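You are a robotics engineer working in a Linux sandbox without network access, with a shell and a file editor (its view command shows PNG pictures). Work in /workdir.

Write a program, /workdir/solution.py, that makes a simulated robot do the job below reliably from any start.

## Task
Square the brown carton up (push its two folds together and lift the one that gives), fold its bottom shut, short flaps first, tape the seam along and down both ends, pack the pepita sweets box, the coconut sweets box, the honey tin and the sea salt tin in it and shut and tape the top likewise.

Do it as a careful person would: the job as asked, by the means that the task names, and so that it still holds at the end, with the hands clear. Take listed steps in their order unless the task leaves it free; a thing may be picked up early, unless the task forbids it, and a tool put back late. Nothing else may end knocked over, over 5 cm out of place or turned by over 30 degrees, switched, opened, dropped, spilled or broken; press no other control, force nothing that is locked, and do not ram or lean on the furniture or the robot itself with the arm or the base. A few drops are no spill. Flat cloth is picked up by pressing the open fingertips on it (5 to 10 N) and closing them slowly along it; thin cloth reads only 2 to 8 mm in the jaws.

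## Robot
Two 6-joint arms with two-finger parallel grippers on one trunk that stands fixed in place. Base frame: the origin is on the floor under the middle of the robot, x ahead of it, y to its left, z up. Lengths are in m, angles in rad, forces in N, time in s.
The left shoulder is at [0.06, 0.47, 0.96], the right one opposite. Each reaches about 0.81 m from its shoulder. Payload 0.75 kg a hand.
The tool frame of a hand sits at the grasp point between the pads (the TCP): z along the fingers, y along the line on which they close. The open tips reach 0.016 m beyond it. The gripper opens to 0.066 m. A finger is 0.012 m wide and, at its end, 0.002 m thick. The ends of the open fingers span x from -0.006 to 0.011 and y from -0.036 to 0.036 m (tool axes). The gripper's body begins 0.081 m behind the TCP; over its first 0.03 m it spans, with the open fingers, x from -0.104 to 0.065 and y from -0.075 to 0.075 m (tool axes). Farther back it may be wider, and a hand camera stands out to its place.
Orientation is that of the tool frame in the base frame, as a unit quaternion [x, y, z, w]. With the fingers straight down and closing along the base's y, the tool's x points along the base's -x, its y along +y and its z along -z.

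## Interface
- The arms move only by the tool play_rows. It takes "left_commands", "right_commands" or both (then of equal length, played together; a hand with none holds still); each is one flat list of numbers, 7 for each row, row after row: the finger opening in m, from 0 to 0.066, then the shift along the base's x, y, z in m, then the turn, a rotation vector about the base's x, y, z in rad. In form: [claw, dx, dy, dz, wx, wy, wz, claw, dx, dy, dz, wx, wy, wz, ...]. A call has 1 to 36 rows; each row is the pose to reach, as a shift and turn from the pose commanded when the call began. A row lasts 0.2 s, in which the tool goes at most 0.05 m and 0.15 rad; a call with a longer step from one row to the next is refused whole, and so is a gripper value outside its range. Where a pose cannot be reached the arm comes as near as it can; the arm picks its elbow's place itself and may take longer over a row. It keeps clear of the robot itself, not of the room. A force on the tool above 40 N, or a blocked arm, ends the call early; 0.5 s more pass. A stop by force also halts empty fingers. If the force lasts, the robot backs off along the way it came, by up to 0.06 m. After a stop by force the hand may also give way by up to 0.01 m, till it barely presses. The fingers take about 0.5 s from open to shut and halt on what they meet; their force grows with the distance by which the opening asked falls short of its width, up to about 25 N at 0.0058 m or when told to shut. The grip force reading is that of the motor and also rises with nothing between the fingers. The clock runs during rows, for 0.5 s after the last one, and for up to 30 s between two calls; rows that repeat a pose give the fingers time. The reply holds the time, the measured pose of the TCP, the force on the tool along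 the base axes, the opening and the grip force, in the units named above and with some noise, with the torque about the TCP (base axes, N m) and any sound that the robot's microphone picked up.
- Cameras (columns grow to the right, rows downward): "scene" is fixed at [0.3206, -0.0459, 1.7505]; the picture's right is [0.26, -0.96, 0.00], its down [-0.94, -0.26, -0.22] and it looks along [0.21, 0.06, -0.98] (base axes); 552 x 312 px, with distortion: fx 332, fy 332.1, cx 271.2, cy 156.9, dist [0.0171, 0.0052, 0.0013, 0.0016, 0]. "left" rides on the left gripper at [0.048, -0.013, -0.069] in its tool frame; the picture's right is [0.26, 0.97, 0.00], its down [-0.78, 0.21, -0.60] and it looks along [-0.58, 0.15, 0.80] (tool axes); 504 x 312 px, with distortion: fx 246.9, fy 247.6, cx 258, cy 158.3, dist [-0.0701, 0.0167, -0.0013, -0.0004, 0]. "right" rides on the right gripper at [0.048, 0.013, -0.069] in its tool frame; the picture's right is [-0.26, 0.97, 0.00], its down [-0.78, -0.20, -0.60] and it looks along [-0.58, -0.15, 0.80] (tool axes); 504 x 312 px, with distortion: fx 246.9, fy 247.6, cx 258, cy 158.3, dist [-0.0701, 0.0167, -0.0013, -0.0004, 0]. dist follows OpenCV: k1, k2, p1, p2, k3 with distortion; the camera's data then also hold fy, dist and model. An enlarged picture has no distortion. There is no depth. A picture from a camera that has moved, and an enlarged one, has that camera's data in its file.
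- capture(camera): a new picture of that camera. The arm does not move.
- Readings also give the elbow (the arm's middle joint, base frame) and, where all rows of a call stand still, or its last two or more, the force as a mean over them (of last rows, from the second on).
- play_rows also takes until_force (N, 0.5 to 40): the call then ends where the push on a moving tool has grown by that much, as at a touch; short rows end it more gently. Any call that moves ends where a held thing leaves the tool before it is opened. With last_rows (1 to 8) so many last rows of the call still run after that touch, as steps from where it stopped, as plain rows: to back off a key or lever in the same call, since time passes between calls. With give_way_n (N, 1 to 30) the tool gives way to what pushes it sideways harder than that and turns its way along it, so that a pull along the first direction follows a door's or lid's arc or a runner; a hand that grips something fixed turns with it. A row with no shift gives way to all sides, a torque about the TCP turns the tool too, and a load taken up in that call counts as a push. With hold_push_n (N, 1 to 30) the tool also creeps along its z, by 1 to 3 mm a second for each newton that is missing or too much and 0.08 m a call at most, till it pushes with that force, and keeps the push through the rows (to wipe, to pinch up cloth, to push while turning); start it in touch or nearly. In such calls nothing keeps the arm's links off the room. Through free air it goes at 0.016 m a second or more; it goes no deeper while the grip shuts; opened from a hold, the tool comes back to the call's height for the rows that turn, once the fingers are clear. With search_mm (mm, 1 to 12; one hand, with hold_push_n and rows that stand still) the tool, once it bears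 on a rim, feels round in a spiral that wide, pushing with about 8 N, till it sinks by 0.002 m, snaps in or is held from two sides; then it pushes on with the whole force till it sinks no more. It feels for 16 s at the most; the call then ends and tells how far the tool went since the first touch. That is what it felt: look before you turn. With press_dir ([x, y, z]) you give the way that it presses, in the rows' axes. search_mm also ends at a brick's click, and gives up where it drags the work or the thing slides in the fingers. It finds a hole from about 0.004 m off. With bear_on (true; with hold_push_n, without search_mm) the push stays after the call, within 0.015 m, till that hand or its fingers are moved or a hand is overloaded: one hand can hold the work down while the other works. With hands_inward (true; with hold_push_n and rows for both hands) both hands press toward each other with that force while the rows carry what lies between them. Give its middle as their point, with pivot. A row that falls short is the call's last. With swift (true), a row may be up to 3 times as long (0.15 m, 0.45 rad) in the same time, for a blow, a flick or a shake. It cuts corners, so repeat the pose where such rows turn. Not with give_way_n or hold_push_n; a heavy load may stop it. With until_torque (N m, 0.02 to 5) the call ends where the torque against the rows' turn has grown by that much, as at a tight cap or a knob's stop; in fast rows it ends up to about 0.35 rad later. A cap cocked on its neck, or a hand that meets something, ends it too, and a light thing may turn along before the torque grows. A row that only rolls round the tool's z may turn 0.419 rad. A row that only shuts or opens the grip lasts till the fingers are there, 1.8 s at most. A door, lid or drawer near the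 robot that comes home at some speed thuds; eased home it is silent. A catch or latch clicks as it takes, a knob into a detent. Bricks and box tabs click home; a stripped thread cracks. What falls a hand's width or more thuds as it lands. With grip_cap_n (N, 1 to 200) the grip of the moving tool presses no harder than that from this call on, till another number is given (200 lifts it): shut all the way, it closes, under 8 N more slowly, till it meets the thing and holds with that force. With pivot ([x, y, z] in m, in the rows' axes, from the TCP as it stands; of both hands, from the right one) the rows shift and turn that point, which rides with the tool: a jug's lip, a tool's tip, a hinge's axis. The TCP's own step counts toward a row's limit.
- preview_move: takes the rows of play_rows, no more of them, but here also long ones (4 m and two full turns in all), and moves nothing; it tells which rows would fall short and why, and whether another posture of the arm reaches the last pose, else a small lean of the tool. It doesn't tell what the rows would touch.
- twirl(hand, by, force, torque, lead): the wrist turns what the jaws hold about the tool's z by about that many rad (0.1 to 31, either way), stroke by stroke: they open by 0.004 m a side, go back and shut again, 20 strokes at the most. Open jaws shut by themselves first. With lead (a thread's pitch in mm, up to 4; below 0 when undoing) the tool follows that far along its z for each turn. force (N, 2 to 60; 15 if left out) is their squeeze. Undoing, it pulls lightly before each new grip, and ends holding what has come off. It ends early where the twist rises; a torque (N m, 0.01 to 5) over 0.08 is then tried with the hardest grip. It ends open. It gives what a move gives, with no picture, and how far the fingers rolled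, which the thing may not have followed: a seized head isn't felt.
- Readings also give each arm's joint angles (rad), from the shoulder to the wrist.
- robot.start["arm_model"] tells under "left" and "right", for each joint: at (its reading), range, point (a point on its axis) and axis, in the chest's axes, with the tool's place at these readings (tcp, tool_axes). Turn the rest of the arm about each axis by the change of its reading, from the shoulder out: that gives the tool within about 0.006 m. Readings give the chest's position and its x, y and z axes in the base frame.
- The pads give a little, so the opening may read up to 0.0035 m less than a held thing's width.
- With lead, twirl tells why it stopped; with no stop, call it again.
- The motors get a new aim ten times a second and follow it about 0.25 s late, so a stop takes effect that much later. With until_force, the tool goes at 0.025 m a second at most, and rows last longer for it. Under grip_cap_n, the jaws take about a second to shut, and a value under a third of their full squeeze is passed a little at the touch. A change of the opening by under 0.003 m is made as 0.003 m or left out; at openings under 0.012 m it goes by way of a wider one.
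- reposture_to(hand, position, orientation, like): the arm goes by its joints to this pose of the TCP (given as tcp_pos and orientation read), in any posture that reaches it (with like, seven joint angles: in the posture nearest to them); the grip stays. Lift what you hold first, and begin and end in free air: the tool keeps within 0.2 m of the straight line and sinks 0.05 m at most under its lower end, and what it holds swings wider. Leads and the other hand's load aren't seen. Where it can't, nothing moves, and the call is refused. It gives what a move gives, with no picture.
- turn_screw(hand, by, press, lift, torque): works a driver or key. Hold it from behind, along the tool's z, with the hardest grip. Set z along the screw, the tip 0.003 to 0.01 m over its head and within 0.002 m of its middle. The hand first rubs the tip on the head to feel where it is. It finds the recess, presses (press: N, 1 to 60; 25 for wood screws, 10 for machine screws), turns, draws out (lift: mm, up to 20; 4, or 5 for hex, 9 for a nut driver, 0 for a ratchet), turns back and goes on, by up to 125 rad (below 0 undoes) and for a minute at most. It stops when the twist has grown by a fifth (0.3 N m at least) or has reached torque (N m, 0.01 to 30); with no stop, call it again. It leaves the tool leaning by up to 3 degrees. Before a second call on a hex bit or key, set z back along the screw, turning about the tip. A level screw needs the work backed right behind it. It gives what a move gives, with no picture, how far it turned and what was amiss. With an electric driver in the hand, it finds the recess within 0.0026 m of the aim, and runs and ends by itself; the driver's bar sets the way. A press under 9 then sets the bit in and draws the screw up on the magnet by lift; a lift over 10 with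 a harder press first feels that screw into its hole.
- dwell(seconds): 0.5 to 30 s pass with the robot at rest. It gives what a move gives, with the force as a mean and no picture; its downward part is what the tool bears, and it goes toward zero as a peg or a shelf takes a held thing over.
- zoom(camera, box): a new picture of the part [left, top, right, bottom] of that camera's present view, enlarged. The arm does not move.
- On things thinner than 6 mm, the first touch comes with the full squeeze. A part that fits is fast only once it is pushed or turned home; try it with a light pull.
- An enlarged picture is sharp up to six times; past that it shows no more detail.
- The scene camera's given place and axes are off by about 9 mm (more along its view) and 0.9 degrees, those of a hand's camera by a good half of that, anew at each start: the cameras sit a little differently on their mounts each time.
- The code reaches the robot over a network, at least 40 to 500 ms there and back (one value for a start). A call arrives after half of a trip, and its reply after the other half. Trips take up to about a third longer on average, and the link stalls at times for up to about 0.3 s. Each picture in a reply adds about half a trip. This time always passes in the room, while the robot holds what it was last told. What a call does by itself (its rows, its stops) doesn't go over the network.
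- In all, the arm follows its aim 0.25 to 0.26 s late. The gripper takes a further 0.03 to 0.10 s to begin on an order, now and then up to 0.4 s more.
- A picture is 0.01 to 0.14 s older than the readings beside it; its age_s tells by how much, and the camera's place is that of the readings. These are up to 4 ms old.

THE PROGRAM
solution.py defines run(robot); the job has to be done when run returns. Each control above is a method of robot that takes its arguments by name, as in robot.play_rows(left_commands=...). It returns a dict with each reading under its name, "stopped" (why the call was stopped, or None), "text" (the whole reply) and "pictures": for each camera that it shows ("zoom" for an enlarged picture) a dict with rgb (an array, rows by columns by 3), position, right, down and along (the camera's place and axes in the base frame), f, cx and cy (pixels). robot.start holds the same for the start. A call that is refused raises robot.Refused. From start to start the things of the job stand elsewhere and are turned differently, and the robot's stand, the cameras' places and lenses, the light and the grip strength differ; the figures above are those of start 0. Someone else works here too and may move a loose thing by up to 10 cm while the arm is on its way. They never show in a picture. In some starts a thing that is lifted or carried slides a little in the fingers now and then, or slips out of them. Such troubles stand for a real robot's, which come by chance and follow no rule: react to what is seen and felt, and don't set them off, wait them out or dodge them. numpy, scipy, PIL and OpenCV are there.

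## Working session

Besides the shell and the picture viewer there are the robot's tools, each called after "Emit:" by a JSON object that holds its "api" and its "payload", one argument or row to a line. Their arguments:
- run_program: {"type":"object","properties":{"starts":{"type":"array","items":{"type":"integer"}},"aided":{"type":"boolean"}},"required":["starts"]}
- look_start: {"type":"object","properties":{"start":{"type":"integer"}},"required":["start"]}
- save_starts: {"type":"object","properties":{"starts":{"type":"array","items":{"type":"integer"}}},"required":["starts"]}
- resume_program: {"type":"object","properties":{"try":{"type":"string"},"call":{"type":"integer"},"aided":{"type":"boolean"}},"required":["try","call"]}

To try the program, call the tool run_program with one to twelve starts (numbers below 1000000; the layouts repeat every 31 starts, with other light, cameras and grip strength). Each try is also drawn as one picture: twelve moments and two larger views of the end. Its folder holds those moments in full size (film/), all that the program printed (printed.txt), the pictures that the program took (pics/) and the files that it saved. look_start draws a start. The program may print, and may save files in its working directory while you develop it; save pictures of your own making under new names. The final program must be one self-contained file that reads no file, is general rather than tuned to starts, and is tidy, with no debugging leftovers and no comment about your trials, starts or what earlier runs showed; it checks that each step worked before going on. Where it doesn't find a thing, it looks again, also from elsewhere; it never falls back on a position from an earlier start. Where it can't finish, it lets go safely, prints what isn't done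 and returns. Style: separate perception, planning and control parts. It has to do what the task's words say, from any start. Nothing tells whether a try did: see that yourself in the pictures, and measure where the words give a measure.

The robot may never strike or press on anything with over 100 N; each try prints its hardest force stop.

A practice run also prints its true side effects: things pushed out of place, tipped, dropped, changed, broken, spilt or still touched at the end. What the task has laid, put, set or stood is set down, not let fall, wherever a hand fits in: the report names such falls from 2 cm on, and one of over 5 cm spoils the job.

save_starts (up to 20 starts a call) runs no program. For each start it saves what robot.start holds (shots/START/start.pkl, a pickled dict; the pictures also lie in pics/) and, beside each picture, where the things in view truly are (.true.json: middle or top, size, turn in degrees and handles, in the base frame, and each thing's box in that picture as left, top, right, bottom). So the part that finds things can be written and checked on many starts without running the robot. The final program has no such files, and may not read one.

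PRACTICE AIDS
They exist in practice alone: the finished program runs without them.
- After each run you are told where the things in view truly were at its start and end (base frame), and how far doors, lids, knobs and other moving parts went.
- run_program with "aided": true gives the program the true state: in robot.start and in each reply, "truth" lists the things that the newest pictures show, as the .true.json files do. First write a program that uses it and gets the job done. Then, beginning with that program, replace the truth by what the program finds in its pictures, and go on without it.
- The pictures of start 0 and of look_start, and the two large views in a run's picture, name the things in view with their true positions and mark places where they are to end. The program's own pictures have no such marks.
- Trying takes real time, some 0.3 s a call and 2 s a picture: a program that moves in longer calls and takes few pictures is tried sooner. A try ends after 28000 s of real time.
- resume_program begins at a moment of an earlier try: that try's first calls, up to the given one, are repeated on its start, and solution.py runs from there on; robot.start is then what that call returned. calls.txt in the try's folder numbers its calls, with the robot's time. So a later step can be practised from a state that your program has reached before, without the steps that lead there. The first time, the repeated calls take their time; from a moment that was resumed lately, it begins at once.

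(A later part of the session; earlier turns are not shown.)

View /tmp/a.png

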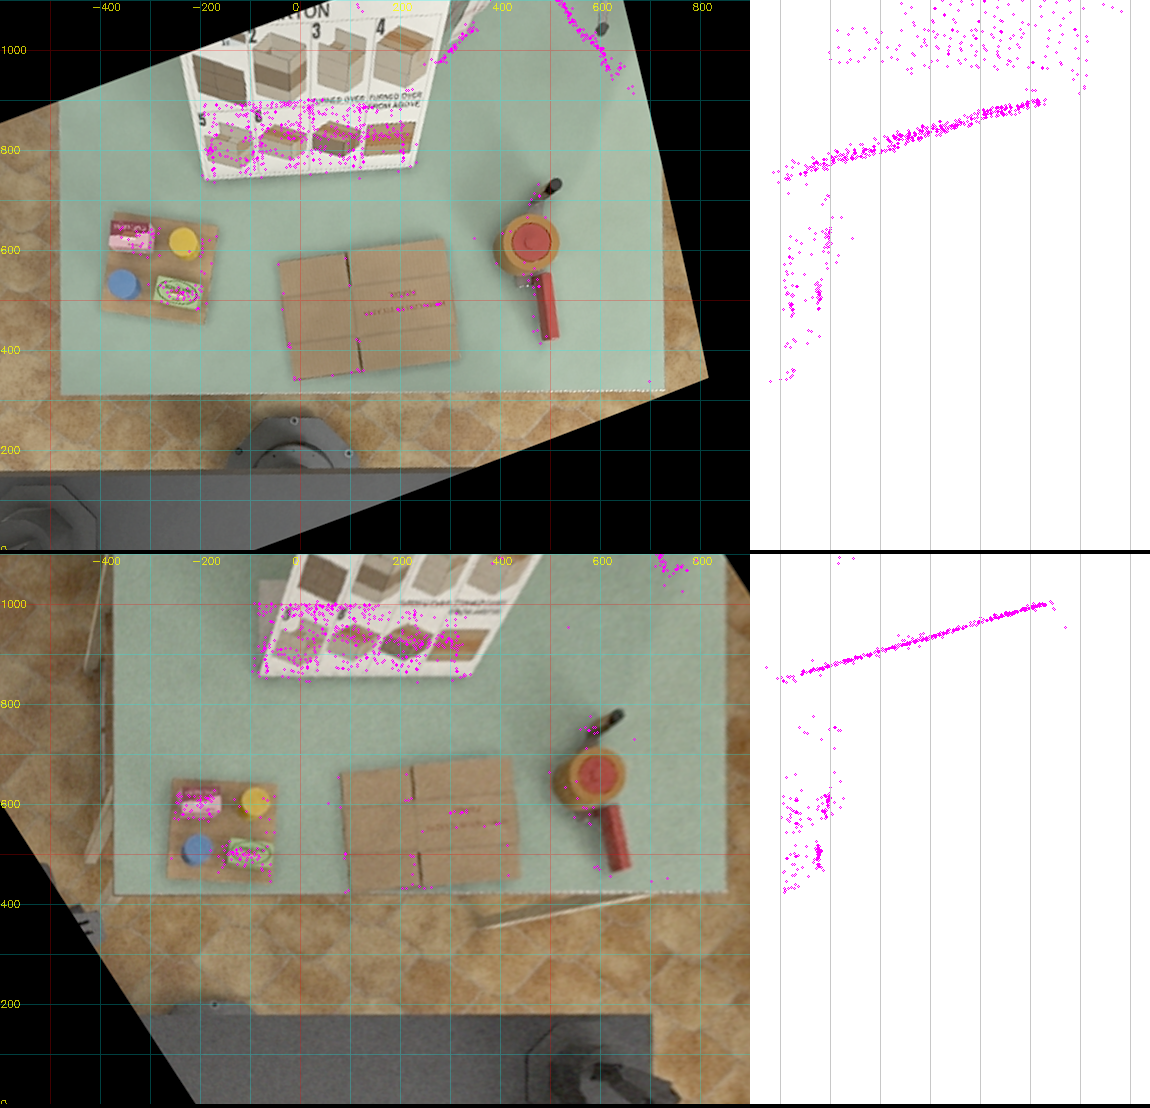

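```bash
cd /workdir && ls && ls src exp tools runs | head -150
```

```text
__pycache__
exp
pics
runs
shots
solution.py
src
start0
tools
exp:
e1.py
e10.py
e11.py
e12.py
e13.py
e14.py
e15.py
e16.py
e17.py
e18.py
e19.py
e2.py
e20.py
e21.py
e22.py
e23.py
e3.py
e4.py
e5.py
e6.py
e7.py
e8.py
e9.py
g.py

runs:
002_start4
003_start8
004_start15
005_start15
006_start15
007_start15
008_start17
009_start17
010_start15
011_start3
012_start3
012_start9
013_start3
014_start3
015_start3
016_start3
017_start3
018_start3
019_start3
020_start3
021_start3
022_start3
023_start3
024_start3
025_start3
026_start3
027_start3
028_start3
029_start3
030_start3
031_start3
032_start3
033_start3
034_start3
035_start3
036_start3
037_start3
038_start3
039_start3
040_start3
041_start3
042_start3
043_start3
044_start3
045_start3
046_start12
046_start2
046_start3
046_start9

src:
base.py

tools:
ba.py
dry
fit.py
last
mk
mont.py
util.py
```

```bash
cd /workdir && cat src/base.py && cat exp/g.py
```

```text
import math
import pickle
import numpy as np
import cv2
from scipy.spatial.transform import Rotation as Rot
np.set_printoptions(precision=4, suppress=True, linewidth=200)

OPEN = 0.066
SIDES = ('left', 'right')
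SIGN = {'left': -1.0, 'right': 1.0}
SHOULDER = {'left': np.array([0.06, 0.47, 0.96]), 'right': np.array([0.06, -0.47, 0.96])}
Q_LO = np.array([-3.054, -1.815, 0.035, -3.054, -1.833, -3.054])
Q_HI = np.array([3.054, 1.222, 3.107, 3.054, 2.199, 3.054])
X, Y, Z = np.eye(3)


def vec(*a):
    return np.array(a, float)


def unit(v):
    return np.asarray(v, float) / np.linalg.norm(v)


def rotv(w):
    return Rot.from_rotvec(w).as_matrix()


def logr(R):
    return Rot.from_matrix(R).as_rotvec()


def rx(a):
    c, s = math.cos(a), math.sin(a)
    return np.array([[1, 0, 0], [0, c, -s], [0, s, c]])


def ry(a):
    c, s = math.cos(a), math.sin(a)
    return np.array([[c, 0, s], [0, 1, 0], [-s, 0, c]])


def rz(a):
    c, s = math.cos(a), math.sin(a)
    return np.array([[c, -s, 0], [s, c, 0], [0, 0, 1]])


def tool(z, x=None, y=None):
    z = unit(z)
    if x is not None:
        y = unit(np.cross(z, x))
    else:
        y = unit(y - z * (z @ y))
    return np.column_stack([np.cross(y, z), y, z])


DOWN = tool(-Z, x=-X)


def fk(side, q):
    s = SIGN[side]
    R = rz(s * q[0]) @ ry(q[1])
    elbow = SHOULDER[side] + R @ vec(0.0595, 0, 0.3)
    R = R @ ry(q[2])
    wrist = elbow + R[:, 2] * 0.3
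    R = R @ rz(s * q[3]) @ ry(q[4]) @ rz(s * q[5])
    return wrist + R[:, 2] * 0.1998, R, elbow, wrist


def ik(side, p, R):
    s = SIGN[side]
    w = p - R[:, 2] * 0.1998 - SHOULDER[side]
    yaw = math.atan2(w[1], w[0])
    r, d = math.hypot(w[0], w[1]), np.linalg.norm(w)
    a, off = math.hypot(0.0595, 0.3), math.atan2(0.0595, 0.3)
    c = (d * d - a * a - 0.09) / (0.6 * a)
    if abs(c) > 1:
        return []
    bend = math.acos(c)
    q1 = math.atan2(r, w[2]) - math.atan2(0.3 * math.sin(bend), a + 0.3 * c) - off
    q2 = bend + off
    M = (rz(yaw) @ ry(q1 + q2)).T @ R
    out = []
    for k in (1, -1):
        q4 = k * math.acos(np.clip(M[2, 2], -1, 1))
        q3 = math.atan2(k * M[1, 2], k * M[0, 2])
        q5 = math.atan2(k * M[2, 1], -k * M[2, 0])
        out.append(vec(s * yaw, q1, q2, s * q3, q4, s * q5))
    return out


def chain(side, q):
    s = SIGN[side]
    R0 = rz(s * q[0]); R2 = R0 @ ry(q[1] + q[2]); R3 = R2 @ rz(s * q[3])
    p, R, e, w = fk(side, q)
    return np.array([SHOULDER[side]] * 2 + [e, w, w, w]), np.array([s * Z, R0[:, 1], R0[:, 1], s * R2[:, 2], R3[:, 1], s * R[:, 2]]), p, R


def wrap(a):
    return (a + math.pi) % (2 * math.pi) - math.pi


def follow(side, poses, q0, point=np.zeros(3)):
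    """joint path along tool poses and its worst orientation error; the forearm roll is chosen over the whole path"""
    grid = np.linspace(-3.0, 3.0, 121)
    cost, roll, back, exact = None, None, [], []
    for p, R in poses:
        qs = ik(side, p, R)
        if not qs or (qs[0][:3] < Q_LO[:3] + 0.03).any() or (qs[0][:3] > Q_HI[:3] - 0.03).any():
            raise ValueError('%s out of reach %s' % (side, p))
        q = qs[0]
        d = grid - q[3]
        bend = np.arctan2(math.sin(q[4]) * np.cos(d), math.cos(q[4]))
        turn = wrap(q[5] - np.arctan2(np.sin(d) * math.cos(q[4]), np.cos(d)))
        own = np.maximum(np.abs(math.sin(q[4]) * np.sin(d)) - 0.026 * math.sin(q[4]), 0) ** 2
        own[(np.abs(turn) > 3.0) | (bend < Q_LO[4] + 0.04) | (bend > Q_HI[4] - 0.04)] = np.inf
        if cost is None:
            step = grid - q0[3]
            cost = own + np.where((np.abs(step) > 0.36) | (np.abs(turn - q0[5]) > 0.8), np.inf, 1e-3 * step ** 2)
        else:
            step = grid[:, None] - grid
            total = cost + np.where((np.abs(step) > 0.31) | (np.abs(turn[:, None] - roll) > 0.8), np.inf, 1e-3 * step ** 2)
            back.append(total.argmin(1))
            cost = own + total.min(1)
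        roll = turn
        exact.append((qs, bend, turn))
    k = int(cost.argmin())
    if not np.isfinite(cost[k]):
        raise ValueError('%s wrist limit' % side)
    path, worst = [], 0.0
    for i in range(len(poses) - 1, -1, -1):
        (qs, bend, turn), (p, R) = exact[i], poses[i]
        q = min(qs, key=lambda v: abs(v[3] - grid[k]))
        if abs(q[3] - grid[k]) > 0.052:
            q = vec(*q[:3], grid[k], bend[k], turn[k])
            for _ in range(6):
                P, A, p1, R1 = chain(side, q)
                at = p1 + R1 @ point
                J = np.vstack([np.cross(A, at - P).T * 100, A.T])
                J[:, 3] = 0
                miss = logr(R @ R1.T)
                q = q + np.linalg.lstsq(J, np.r_[(p + R @ point - at) * 100, miss], rcond=None)[0]
            worst = max(worst, np.linalg.norm(miss))
        path.append(q)
        if i:
            k = back[i - 1][k]
    return path[::-1], worst


SAG = vec(14, 2.6, 2.85, 12.4, 7.3, 10) * 1e-3
DRAG = vec(5, 10.3, 7, 3.2, 2.5, 5) * 1e-3


def sag(side, q, load=None):
    P, A, p, R = chain(side, q)
    ms = [(0.8, P[1] * 0.3 + P[2] * 0.7, 2), (0.75, P[2] * 0.4 + P[3] * 0.6, 3), (0.8, p + R @ vec(-0.018, 0, -0.105), 6)]
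    if load:
        ms.append((load[0], p + R @ load[1], 6))
    t = np.zeros(6)
    for m, c, k in ms:
        t[:k] += (np.cross(c - P[:k], -Z * 9.81 * m) * A[:k]).sum(1)
    return t * SAG


class Arm:
    def __init__(self, side):
        self.side = side
        self.h = np.zeros(6)
        self.bias = np.zeros(6)
        self.load = None
        self.point = np.zeros(3)

    def read(self, r):
        s = self.side
        self.p = np.array(r[s + '_tcp_pos'])
        self.R = Rot.from_quat(r[s + '_orientation']).as_matrix()
        self.f = np.array(r[s + '_wrist_force'])
        self.tq = np.array(r[s + '_ft_torque'])
        self.w = r[s + '_grip_width']
        self.gf = r[s + '_grip_force']
        self.q = np.delete(np.array(r[s + '_joint angles']), 2)

    def sync(self):
        self.cp, self.cR = self.p.copy(), self.R.copy()
        self.gp, self.gR, self.gq = self.p.copy(), self.R.copy(), self.q.copy()

    def solve(self, p, R):
        qs = ik(self.side, p, R)
        if not qs:
            raise ValueError('%s out of reach %s' % (self.side, p))
        q = min(qs, key=lambda v: np.abs(v - self.gq).sum())
        if (q < Q_LO + 0.02).any() or (q > Q_HI - 0.02).any() or np.abs(q - self.gq).max() > 1.2:
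            raise ValueError('%s joint limit %s from %s' % (self.side, q, self.gq))
        return q

    def aim(self, p, R, q):
        self.h = np.clip(self.h + (q - self.gq) / 0.003, -1, 1)
        self.bias = self.bias * math.exp(-np.abs(q - self.gq).max() / 0.15)
        self.gp, self.gR, self.gq = p, R, q
        return fk(self.side, q - sag(self.side, q, self.load) + DRAG * self.h + self.bias)[:2]

    STATE = ('claw', 'cp', 'cR', 'gp', 'gR', 'gq', 'h', 'bias', 'load')


class Rig:
    def __init__(self, robot):
        self.robot = robot
        self.log = []
        self.arm = {s: Arm(s) for s in SIDES}
        self.L, self.R = self.arm['left'], self.arm['right']
        self.truth = {}
        self.n = RESUME['n'] if RESUME else 0
        self.mem = {}
        self.take('start', {}, robot.start)
        if 'left_tcp_pos' not in robot.start:
            self.call('dwell', seconds=0.5)
        for a in self.arm.values():
            a.sync()
            a.claw = min(OPEN, a.w) if a.gf < 2 else 0.0
        if RESUME:
            self.mem, self.truth = RESUME['mem'], {**RESUME['alltruth'], **self.truth}
            for s, a in self.arm.items():
                a.__dict__.update(zip(Arm.STATE, RESUME['cmd'][s]))
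        else:
            self.mem['sc'] = {k: v for k, v in robot.start['pictures']['scene'].items() if k != 'rgb'}

    def take(self, name, kw, r):
        if 'left_tcp_pos' in r:
            for a in self.arm.values():
                a.read(r)
        for t in r.get('truth', []):
            self.truth[t['name'].replace('brown carton ', '')] = t
        e = {k: v for k, v in r.items() if k != 'pictures'}
        e['cams'] = {c: {k: v for k, v in p.items() if k != 'rgb'} for c, p in r['pictures'].items()}
        e['name'], e['kw'], e['n'] = name, kw, self.n
        self.log.append(e)
        self.last = r

    def call(self, name, **kw):
        if name != 'play_rows':
            self.mark()
        r = getattr(self.robot, name)(**kw)
        self.n += 1
        self.take(name, kw, r)
        return r

    def mark(self):
        if hasattr(self.L, 'claw'):
            self.log[-1].update(pickle.loads(pickle.dumps(dict(mem=self.mem, alltruth=self.truth, cmd={s: tuple(getattr(a, k) for k in Arm.STATE) for s, a in self.arm.items()}))))

    def save(self):
        self.mark()
        pickle.dump(self.log, open('log.pkl', 'wb'))

    def play(self, paths, **kw):
        n = max(len(p) for p in paths.values())
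        paths = {s: list(p) + [p[-1]] * (n - len(p)) for s, p in paths.items()}
        for s, path in paths.items():
            a = self.arm[s]
            if len(path[0]) == 4: continue
            qs, worst = follow(s, [g[1:] for g in path], a.gq, a.point)
            if worst > 0.03: print(self.n, s, 'leans by %.2f' % worst)
            if worst > 0.3: raise ValueError('%s wrist' % s)
            paths[s] = [g + (q,) for g, q in zip(path, qs)]
        for i in range(0, n, 36):
            self.mark()
            args = {}
            for s, path in paths.items():
                a = self.arm[s]
                rows = []
                for claw, p, R, q in path[i:i + 36]:
                    p, R = a.aim(p, R, q)
                    rows += [float(claw)] + list(map(float, p - a.cp)) + list(map(float, logr(R @ a.cR.T)))
                args[s + '_commands'] = rows
                a.claw, a.cp, a.cR = claw, p, R
            r = self.call('play_rows', **args, **kw)
            if any('out of reach' in k for k in r):
                raise ValueError([v for k, v in r.items() if 'out of reach' in k])
            if r['stopped']:
                for s in paths:
                    self.arm[s].sync()
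                print(self.n, 'STOP', r['stopped'])
                return False
        return True

    def line(self, side, *goals, step=0.03, turn=0.105, hold=0, n=None):
        a = self.arm[side]
        c0, p0, R0 = a.claw, a.gp, a.gR
        out = []
        for g in goals:
            p1, R1, c1 = (list(g) + [None, None])[:3]
            p1 = p0 if p1 is None else np.array(p1, float)
            R1 = R0 if R1 is None else R1
            c1 = c0 if c1 is None else c1
            w = logr(R1 @ R0.T)
            k = n or max(1, math.ceil(np.linalg.norm(p1 - p0) / step), math.ceil(np.linalg.norm(w) / turn))
            out += [(c1, p0 + (p1 - p0) * i / k, rotv(w * i / k) @ R0) for i in range(1, k + 1)]
            c0, p0, R0 = c1, p1, R1
        return out + [out[-1]] * hold

    def go(self, side, p=None, R=None, claw=None, step=0.03, turn=0.105, hold=0, **kw):
        return self.play({side: self.line(side, (p, R, claw), step=step, turn=turn, hold=hold)}, **kw)

    def both(self, left, right, step=0.03, turn=0.105, hold=0, **kw):
        n = max(len(self.line(s, g, step=step, turn=turn)) for s, g in zip(SIDES, (left, right)))
        return self.play({s: self.line(s, g, n=n, hold=hold) for s, g in zip(SIDES, (left, right))}, **kw)

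    def repose(self, side, p, R, like=None):
        a = self.arm[side]
        like = a.q if like is None else like
        q = min([v for v in ik(side, p, R) if (v > Q_LO).all() and (v < Q_HI).all()], key=lambda v: np.abs(v - like).sum())
        h = np.sign(q - a.q)
        cp, cR = fk(side, q - sag(side, q, a.load) + DRAG * h)[:2]
        r = self.call('reposture_to', hand=side, position=[float(v) for v in cp], orientation=[float(v) for v in Rot.from_matrix(cR).as_quat()], like=[float(v) for v in np.insert(q, 2, 0)])
        a.cp, a.cR, a.gp, a.gR, a.gq, a.h, a.bias = cp, cR, np.array(p, float), R, q, h, np.zeros(6)
        if r['stopped']:
            print('STOP', r['stopped']); a.sync()

    def joints(self, side, *qs):
        a = self.arm[side]; q0, rows = a.gq, []
        for q1 in qs:
            for n in range(1, 100):
                seg = [q0 + (q1 - q0) * i / n for i in range(n + 1)]
                P = [fk(side, q)[:2] for q in seg]
                if abs(q1 - q0).max() / n < 0.2 and all(np.linalg.norm(u[0] - v[0]) < 0.035 and np.linalg.norm(logr(u[1] @ v[1].T)) < 0.12 for u, v in zip(P, P[1:])): break
            rows += [(a.claw,) + g + (q,) for g, q in zip(P[1:], seg[1:])]; q0 = q1
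        return self.play({side: rows})

    def settle(self, *sides, rounds=2, tol=0.0015):
        for _ in range(rounds):
            paths = {}
            for s in sides:
                a = self.arm[s]
                if np.linalg.norm(a.gp - a.p) > tol:
                    e = a.gq - a.solve(a.p, a.R)
                    a.bias = a.bias + np.clip(e, -0.03, 0.03) * 0.8
                    a.h = np.clip(a.h + e / 0.004, -1, 1)
                    paths[s] = [(a.claw, a.gp, a.gR)]
            if not paths:
                return
            self.play(paths)

    def touch(self, side, d, force=4.0, step=0.003, most=0.04):
        a = self.arm[side]
        f0 = a.f.copy()
        for i in range(int(most / step)):
            self.go(side, a.gp + d * step)
            if (f0 - a.f) @ d > force:
                return a.p.copy()
        print('no touch')
        return a.p.copy()

    def state(self, tag=''):
        T = {t['name'].replace('brown carton ', ''): t for t in self.last.get('truth', [])}
        txt = ' '.join(''.join(w[0] for w in n.replace('back', 'K').split()).upper() + '=%g' % (t['now'] if 'wall' in n else round(t['now'])) for n, t in sorted(T.items()) if 'now' in t and abs(t['now']) > 1)
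        c = T.get('brown carton')
        print(self.n, tag, txt, (c['centre'], c['yaw'], c['tilt']) if c else '')

    def snap(self, cam):
        return self.call('capture', camera=cam)['pictures'][cam]

    def zoom(self, cam, box):
        return self.call('zoom', camera=cam, box=[int(round(b)) for b in box])['pictures']['zoom']

    def show(self, tag='', sides=SIDES):
        for s in sides:
            a = self.arm[s]
            print(self.n, tag, s[0], 'p', a.p, 'err mm', np.round((a.p - a.gp) * 1000, 1), 'deg', np.round(np.degrees(logr(a.R @ a.gR.T)), 1), 'F', a.f, 'w', a.w, a.gf, 'q', np.round(a.q, 2))


def project(pic, P):
    P = np.atleast_2d(P) - pic['position']
    x, y, z = P @ pic['right'], P @ pic['down'], P @ pic['along']
    x, y = x / z, y / z
    if pic.get('dist') is not None:
        k1, k2, p1, p2, k3 = pic['dist']
        r2 = x * x + y * y
        g = 1 + k1 * r2 + k2 * r2 ** 2 + k3 * r2 ** 3
        x, y = x * g + 2 * p1 * x * y + p2 * (r2 + 2 * x * x), y * g + p1 * (r2 + 2 * y * y) + 2 * p2 * x * y
    return np.column_stack([pic['f'] * x + pic['cx'], pic.get('fy', pic['f']) * y + pic['cy']])


def zoom_at(rig, scene, P, width):
    u, v = project(scene, P)[0]
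    w = max(92, width * scene['f'] / ((P - scene['position']) @ scene['along'])) / 2
    h = w * 312 / 552
    u, v = np.clip(u, w, 552 - w), np.clip(v, h, 312 - h)
    return rig.zoom('scene', [u - w, v - h, u + w, v + h])


CAM_P = {'left': vec(0.048, -0.013, -0.069), 'right': vec(0.048, 0.013, -0.069)}
CAM_A = {'left': unit([-0.58, 0.15, 0.80]), 'right': unit([-0.58, -0.15, 0.80])}


def run(robot):
    rig = Rig(robot)
    try:
        main(rig)
    finally:
        rig.save()


def hand_zoom(rig, side, P, half=45):
    pic = rig.snap(side)
    u, v = project(pic, P)[0]
    h = half * 312 / 504
    u, v = np.clip(u, half, 504 - half), np.clip(v, h, 312 - h)
    return rig.zoom(side, [u - half, v - h, u + half, v + h])

ROLLER = vec(0.1415, -0.0505, 0.0)

def gunframe(rig):
    t = rig.truth['red tape gun']
    return np.array(t['centre']), rz(math.radians(t['yaw'])), np.array(t['handles'][0])

def frame(rig):
    t = rig.truth['brown carton']
    c = np.array(t['centre']); c[2] = 0.73
    return c, rz(math.radians(t['yaw'] + 90))

def gs(rig, tag=''):
    t = rig.truth['red tape gun']; a = rig.R
    v = a.R.T @ (np.array(t['centre']) - t['handles'][0])
    print(rig.n, tag, t['centre'], t['tilt'], 'pitch %.0f roll %.0f' % (math.degrees(math.atan2(-v[0], v[2])), math.degrees(math.asin(v[1] / np.linalg.norm(v))) - 11), np.round((a.p - a.gp) * 1000), a.f, a.tq, a.w)

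def gun_hand(rig, roller, G):
    """tool pose for a roller position and gun orientation"""
    p, R = rig.mem['grip']
    return roller + G @ (p - ROLLER), G @ R

def gun_R(T, pitch):
    x = -T * math.cos(pitch) - Z * math.sin(pitch); z = np.cross(Z, T)
    return np.column_stack([x, np.cross(z, x), z])

def gun_path(rig, *goals, step=0.02, turn=0.09):
    p, R = rig.mem['grip']
    G0 = rig.R.gR @ R.T; r0 = rig.R.gp - G0 @ (p - ROLLER)
    out = []
    for r1, G1 in goals:
        G1 = G0 if G1 is None else G1
        w = logr(G1 @ G0.T)
        k = max(1, math.ceil(np.linalg.norm(r1 - r0) / step), math.ceil(np.linalg.norm(w) / turn))
        out += [(0.0,) + gun_hand(rig, r0 + (r1 - r0) * i / k, rotv(w * i / k) @ G0) for i in range(1, k + 1)]
        r0, G0 = r1, G1
    return out

def gun_go(rig, r, G=None, **kw):
    return rig.play({'right': gun_path(rig, (r, G), **kw)})

TIP = vec(0.002, 0, 0.016)

def tipgoal(p, R, claw=None):
    return p - R @ TIP, R, claw

def aimed(az, pitch, roll=0.0):
    """tool pointing to azimuth, pitched down, rolled about its axis (degrees); roll 0 = tool x down"""
    return rz(math.radians(az)) @ ry(math.radians(pitch - 90)) @ DOWN @ rz(math.radians(roll))

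def centre(rig):
    T = {t['name'].replace('brown carton ', ''): t for t in rig.last['truth']}
    f, b = np.array(T['brown carton']['centre']), np.array(T['back wall']['centre'])
    return (f + b) / 2, rz(math.radians(T['brown carton']['yaw'] + 90))

def branch(side, poses, now):
    best = []
    for q0 in ik(side, *poses[0][:2]):
        q, ok = q0, True
        for g in poses:
            qs = ik(side, *g[:2])
            if not qs: raise ValueError('out of reach %s' % g[0])
            n = min(qs, key=lambda v: abs(v - q).sum())
            ok &= bool((n > Q_LO + 0.03).all() and (n < Q_HI - 0.03).all() and abs(n - q).max() < 1.5); q = n
        if ok: best.append(q0)
    return min(best, key=lambda v: abs(v - now).sum())

def true_gun(rig):
    g0, G0, h0 = rig.mem['gun0']
    t = rig.truth['red tape gun']
    G = rig.R.R @ rig.mem['grip'][1].T
    a, b = unit(G @ G0.T @ (h0 - g0)), unit(np.array(t['handles'][0]) - t['centre'])
    G = rotv(np.cross(a, b)) @ G
    return np.array(t['centre']) + G @ ROLLER, G

def gun_aim(rig):
    p, R = rig.mem['grip']
    G = rig.R.gR @ R.T
    return rig.R.gp - G @ (p - ROLLER), G

def gst(rig, tag=''):
    r, G = true_gun(rig); c, C = rig.mem['c']
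    print(rig.n, tag, 'roller', np.round(C.T @ (r - c) * 1000), 'aim', np.round(C.T @ (gun_aim(rig)[0] - c) * 1000), 'pitch %.0f' % math.degrees(math.atan2(-G[2, 0], G[2, 1])), 'axis', np.round(C.T @ G[:, 2], 2)[[0, 2]], rig.R.f, rig.L.f, rig.truth['inside']['top'], [rig.truth[k + ' bottom flap']['now'] for k in ('front', 'back')], {k: v for k, v in rig.last.items() if 'heard' in k} or '')

def look(rig, side, eye, at, half=None):
    a = rig.arm[side]; d = unit(at - eye); best = []
    B = tool(vec(-0.33, CAM_A[side][1] * 0.5, 0.94), x=X)
    if a.claw < 0.06: rig.go(side, claw=OPEN)
    for k in range(24):
        R = tool(d, x=-Z + 0.01 * X) @ rz(k * math.pi / 12) @ B.T
        p = eye - R @ CAM_P[side]
        for q in ik(side, p, R):
            if (q > Q_LO + 0.1).all() and (q < Q_HI - 0.1).all() and q[2] > 0.5: best.append((abs(q - a.q).sum(), k, p, R, q))
    _, _, p, R, q = min(best, key=lambda v: v[0])
    rig.repose(side, p, R, q)
    return hand_zoom(rig, side, at, half) if half else rig.snap(side)
```

```bash
cd /workdir && for f in e4 e11 e12 e20; do echo "#### $f"; cat exp/$f.py; done; echo "### 014 tail"; sed -n '/^def main/,$p' runs/014_start3/solution.py 2>/dev/null | head -80; ls runs/014_start3
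```

```text
#### e4

def frame(rig):
    t = rig.truth['brown carton']
    c = np.array(t['centre']); c[2] = 0.73
    return c, rz(math.radians(t['yaw'] + 90))

def main(rig):
    sc = rig.mem['sc']
    for s in SIDES: rig.repose(s, rig.arm[s].p + Z * 0.01, DOWN)
    c, C = frame(rig)
    RL = C @ tool(vec(0.0, -0.64, -0.77), x=-X)
    RR = C @ tool(vec(0.0, 0.6, -0.8), x=-X)
    pl = c + C @ vec(-0.03, 0.12, 0.025); pr = c + C @ vec(-0.03, -0.258, 0.025)
    rig.both((pl + Z * 0.1, RL, 0.0), (pr + Z * 0.1, RR, 0.0))
    rig.both((pl,), (pr,)); rig.show()
    pl = rig.touch('left', -Z); pr0 = rig.touch('right', -Z); rig.show()
    rig.go('left', pl + Z * 0.002); rig.settle('left', tol=0.0007)
    for h in (0.007, 0.005):
        pr = pr0 + Z * h
        rig.go('right', pr); rig.settle('right', tol=0.0007); rig.show()
        for i in range(9):
            rig.go('right', rig.R.gp + C @ Y * 0.008 + Z * (pr[2] - rig.R.p[2]) * 0.5)
            if rig.R.f[1] < -27 or (rig.R.p - pr)[1] > 0.04: break
        print(h, rig.L.f, rig.L.p, rig.R.f, rig.R.p, end=' '); rig.state()
        rig.zoom('right', [200, 70, 320, 144]); rig.zoom('left', [200, 70, 320, 144])
        rig.go('right', rig.R.gp + Z * 0.025, step=0.004, hold=5); print(rig.R.f, rig.R.p, end=' '); rig.state()
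        rig.zoom('right', [200, 70, 320, 144])
        if rig.truth['left wall']['now'] > 3: break
        rig.go('right', rig.R.gp - Z * 0.025, step=0.01)
        rig.go('right', pr)
    zoom_at(rig, sc, c, 0.7); rig.state()
#### e11

def main(rig):
    sc = rig.mem['sc']
    c, C = frame(rig)
    pl, RL, pr = rig.L.gp.copy(), rig.L.gR, rig.R.gp.copy()
    def at(a, press=0):
        t = math.radians(a)
        rig.both((pl + C @ vec(0, math.cos(t) - 1, math.sin(t)) * 0.2, rotv(C[:, 0] * -min(t, 0.3)) @ RL), (pr + C @ vec(0, -0.012, 0),), step=0.012)
        print(rig.L.f, rig.R.f, end=' '); rig.state(a)
    for a in (10, 20, 30, 40, 50): at(a)
    zoom_at(rig, sc, c, 0.7)
    rig.call('dwell', seconds=3); print(rig.L.f, rig.R.f)
    for a in (40, 30, 20, 10, 0): at(a)
    for i in range(3):
        rig.go('right', rig.R.gp - rig.R.gR[:, 2] * 0.015, step=0.008); print(rig.R.f, end=' '); rig.state()
    rig.go('left', rig.L.gp - rig.L.gR[:, 2] * 0.03, step=0.008); rig.state()
    rig.call('dwell', seconds=5); rig.state()
    zoom_at(rig, sc, c, 0.7)
#### e12

def main(rig):
    sc = rig.mem['sc']
    c, C = centre(rig)
    rig.both((rig.L.gp + vec(-0.03, 0.08, 0.15),), (rig.R.gp + vec(-0.1, -0.03, 0.03),))
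    g, RG = vec(-0.095, -0.102, 0.01), aimed(0, 18)
    def hand(a, back=0.0, claw=0.0):
        t = math.radians(a)
        m = vec(c[0] - 0.04 * a / 90, c[1] - 0.02 * a / 90, 0.73 + 0.121 * math.sin(t) + 0.0735 * math.cos(t))
        return tipgoal(m + C @ ry(t) @ (g - RG[:, 2] * back), C @ ry(t) @ RG, claw)
    p, R, _ = hand(0, 0.06)
    rig.repose('right', p + Z * 0.03, R, branch('right', [hand(a) for a in range(0, 91, 5)], rig.R.q)); rig.go('right', *hand(0, 0.05, 0.04)); rig.settle('right'); rig.go('right', *hand(0, 0, 0.04), step=0.012)
    rig.go('right', claw=0.0, hold=2); rig.show('', ['right']); rig.state()
    for k in range(6):
        rig.play({'right': [(0.0,) + hand(a)[:2] for a in np.linspace(k, k + 1, 5)[1:] * 15]}); print(rig.R.f, end=''); rig.state()
    zoom_at(rig, sc, c, 0.7); rig.state()
    rig.go('right', claw=0.03, hold=2); rig.go('right', rig.R.gp + Z * 0.04, C @ DOWN); rig.state()
    c, C = centre(rig)
    def flaps(a, r=0.05, pitch=50):
        t = math.radians(a)
        y, z = 0.102 - r * math.sin(t) + 0.004 * math.cos(t), 0.047 + r * math.cos(t) + 0.004 * math.sin(t)
        return tipgoal(c + C @ vec(0, y, z), C @ aimed(-90, pitch), 0.0), tipgoal(c + C @ vec(0, -y, z), C @ aimed(90, pitch), 0.0)
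    l, r = flaps(-30, pitch=40)
    rig.both((l[0] + Z * 0.05,) + l[1:], (r[0] + Z * 0.05,) + r[1:])
    rig.both(l, r); rig.settle(*SIDES)
    for a in (15, 45, 75, 45, 15):
        rig.both(*flaps(a, pitch=45), step=0.008); print(a, rig.L.f, rig.R.f, end=''); rig.state()
    zoom_at(rig, sc, c, 0.7); rig.state()
#### e20

def overfold(rig, name, w, hold=1.0):
    c, C = centre(rig); C = C @ rz(-math.pi / 2)
    h = np.array(rig.truth[name]['pivot'])
    d = C[:, 0] * np.sign((c - h) @ C[:, 0])
    R = C @ aimed(90, 60)
    def at(u, z, w):
        return tipgoal(h + d * (u - w / 2) + C @ vec(0.001, 0.035, z), R, w)
    rig.go('right', rig.R.gp + Z * (1.0 - rig.R.gp[2]))
    rig.repose('right', at(0.035, 0.085, 0.06)[0], R)
    rig.go('right', *at(0.035, 0.06, 0.06))
    rig.go('right', *at(0.035, -0.024, 0.06), step=0.01)
    goal, w = w, 0.036
    for i in range(8):
        rig.go('right', *at(w - 0.002, -0.024 - 0.001 * max(0, i - 3), w), step=0.005, hold=1)
        if rig.truth[name]['now'] > goal - 2: break
        if i < 3: w -= 0.0035
    rig.call('dwell', seconds=hold)
    print(rig.R.f, rig.R.w, rig.R.gf, rig.R.p, end=' '); rig.state('held %g' % w)
    rig.go('right', *at(0.035, -0.015, 0.06)); rig.go('right', *at(0.035, 0.085, 0.06)); rig.state('free')

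def longs(rig):
    c, C = centre(rig); C = C @ rz(-math.pi / 2)
    def flaps(a, r=0.055):
        t = math.radians(a)
        y, z = 0.072 - r * math.sin(t) + 0.003 * math.cos(t), 0.0505 + r * math.cos(t) + 0.003 * math.sin(t)
        return tipgoal(c + C @ vec(0, y, z), C @ aimed(-90, np.clip(a, 8, 50)), 0.055), tipgoal(c + C @ vec(0, -y, z), C @ aimed(90, np.clip(a, 8, 50)), 0.055)
    l, r = flaps(-30)
    l0 = rig.L.gp, rig.L.gR
    rig.repose('right', r[0] + Z * 0.08, r[1], branch('right', [flaps(a)[1] for a in (-30, 30, 60, 90)], rig.R.q))
    rig.both((l[0] + Z * 0.06,) + l[1:], (r[0] + Z * 0.06,) + r[1:])
    rig.both(l, r)
    ok = True
    for a in (0, 15, 30, 45):
        rig.both(*flaps(a, 0.055 if a < 50 else 0.045), step=0.008)
        if a in (30, 45): print(a, rig.L.f, rig.R.f, end=' '); rig.state()
        if a == 45 and rig.truth['back bottom flap']['now'] + rig.truth['front bottom flap']['now'] < 45: ok = False; break
    rig.both(*flaps(10)); rig.both(l, r); rig.state('released')
    rig.both(l0, (r[0] + Z * 0.08,))
    return ok

def main(rig):
    for goal in (128, 134, 139):
        overfold(rig, 'right bottom flap', goal, 20); overfold(rig, 'left bottom flap', goal, 20)
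        if longs(rig): return
### 014 tail
def main(rig):
    sc = rig.mem['sc']
    c, C = frame(rig)
    t0 = math.radians(10.5)
    o = rig.R.gp - C @ vec(0, -math.cos(t0), math.sin(t0)) * 0.14 - C @ Y * 0.03
    RR = rig.R.gR
    def at(a, press):
        t = math.radians(a)
        e = vec(0, -math.cos(t), math.sin(t)) * 0.14
        d = unit(vec(0, 0.2, 0) - e)
        rig.go('right', o + C @ (e + d * press), step=0.012)
        print(rig.L.f, rig.R.f, np.round(C.T @ (rig.R.p - rig.R.gp) * 1000), end=' '); rig.state(a)
    for a in (20, 35, 50, 65, 80, 88): at(a, 0.02 if a == 20 else 0.005)
    zoom_at(rig, sc, c, 0.7); rig.snap('left')
    for a in (75, 60, 45, 30): at(a, 0)
    zoom_at(rig, sc, c, 0.7); rig.snap('right')
    rig.call('dwell', seconds=5); rig.state()
calls.txt
film
film.png
log.pkl
pics
printed.txt
solution.py
```

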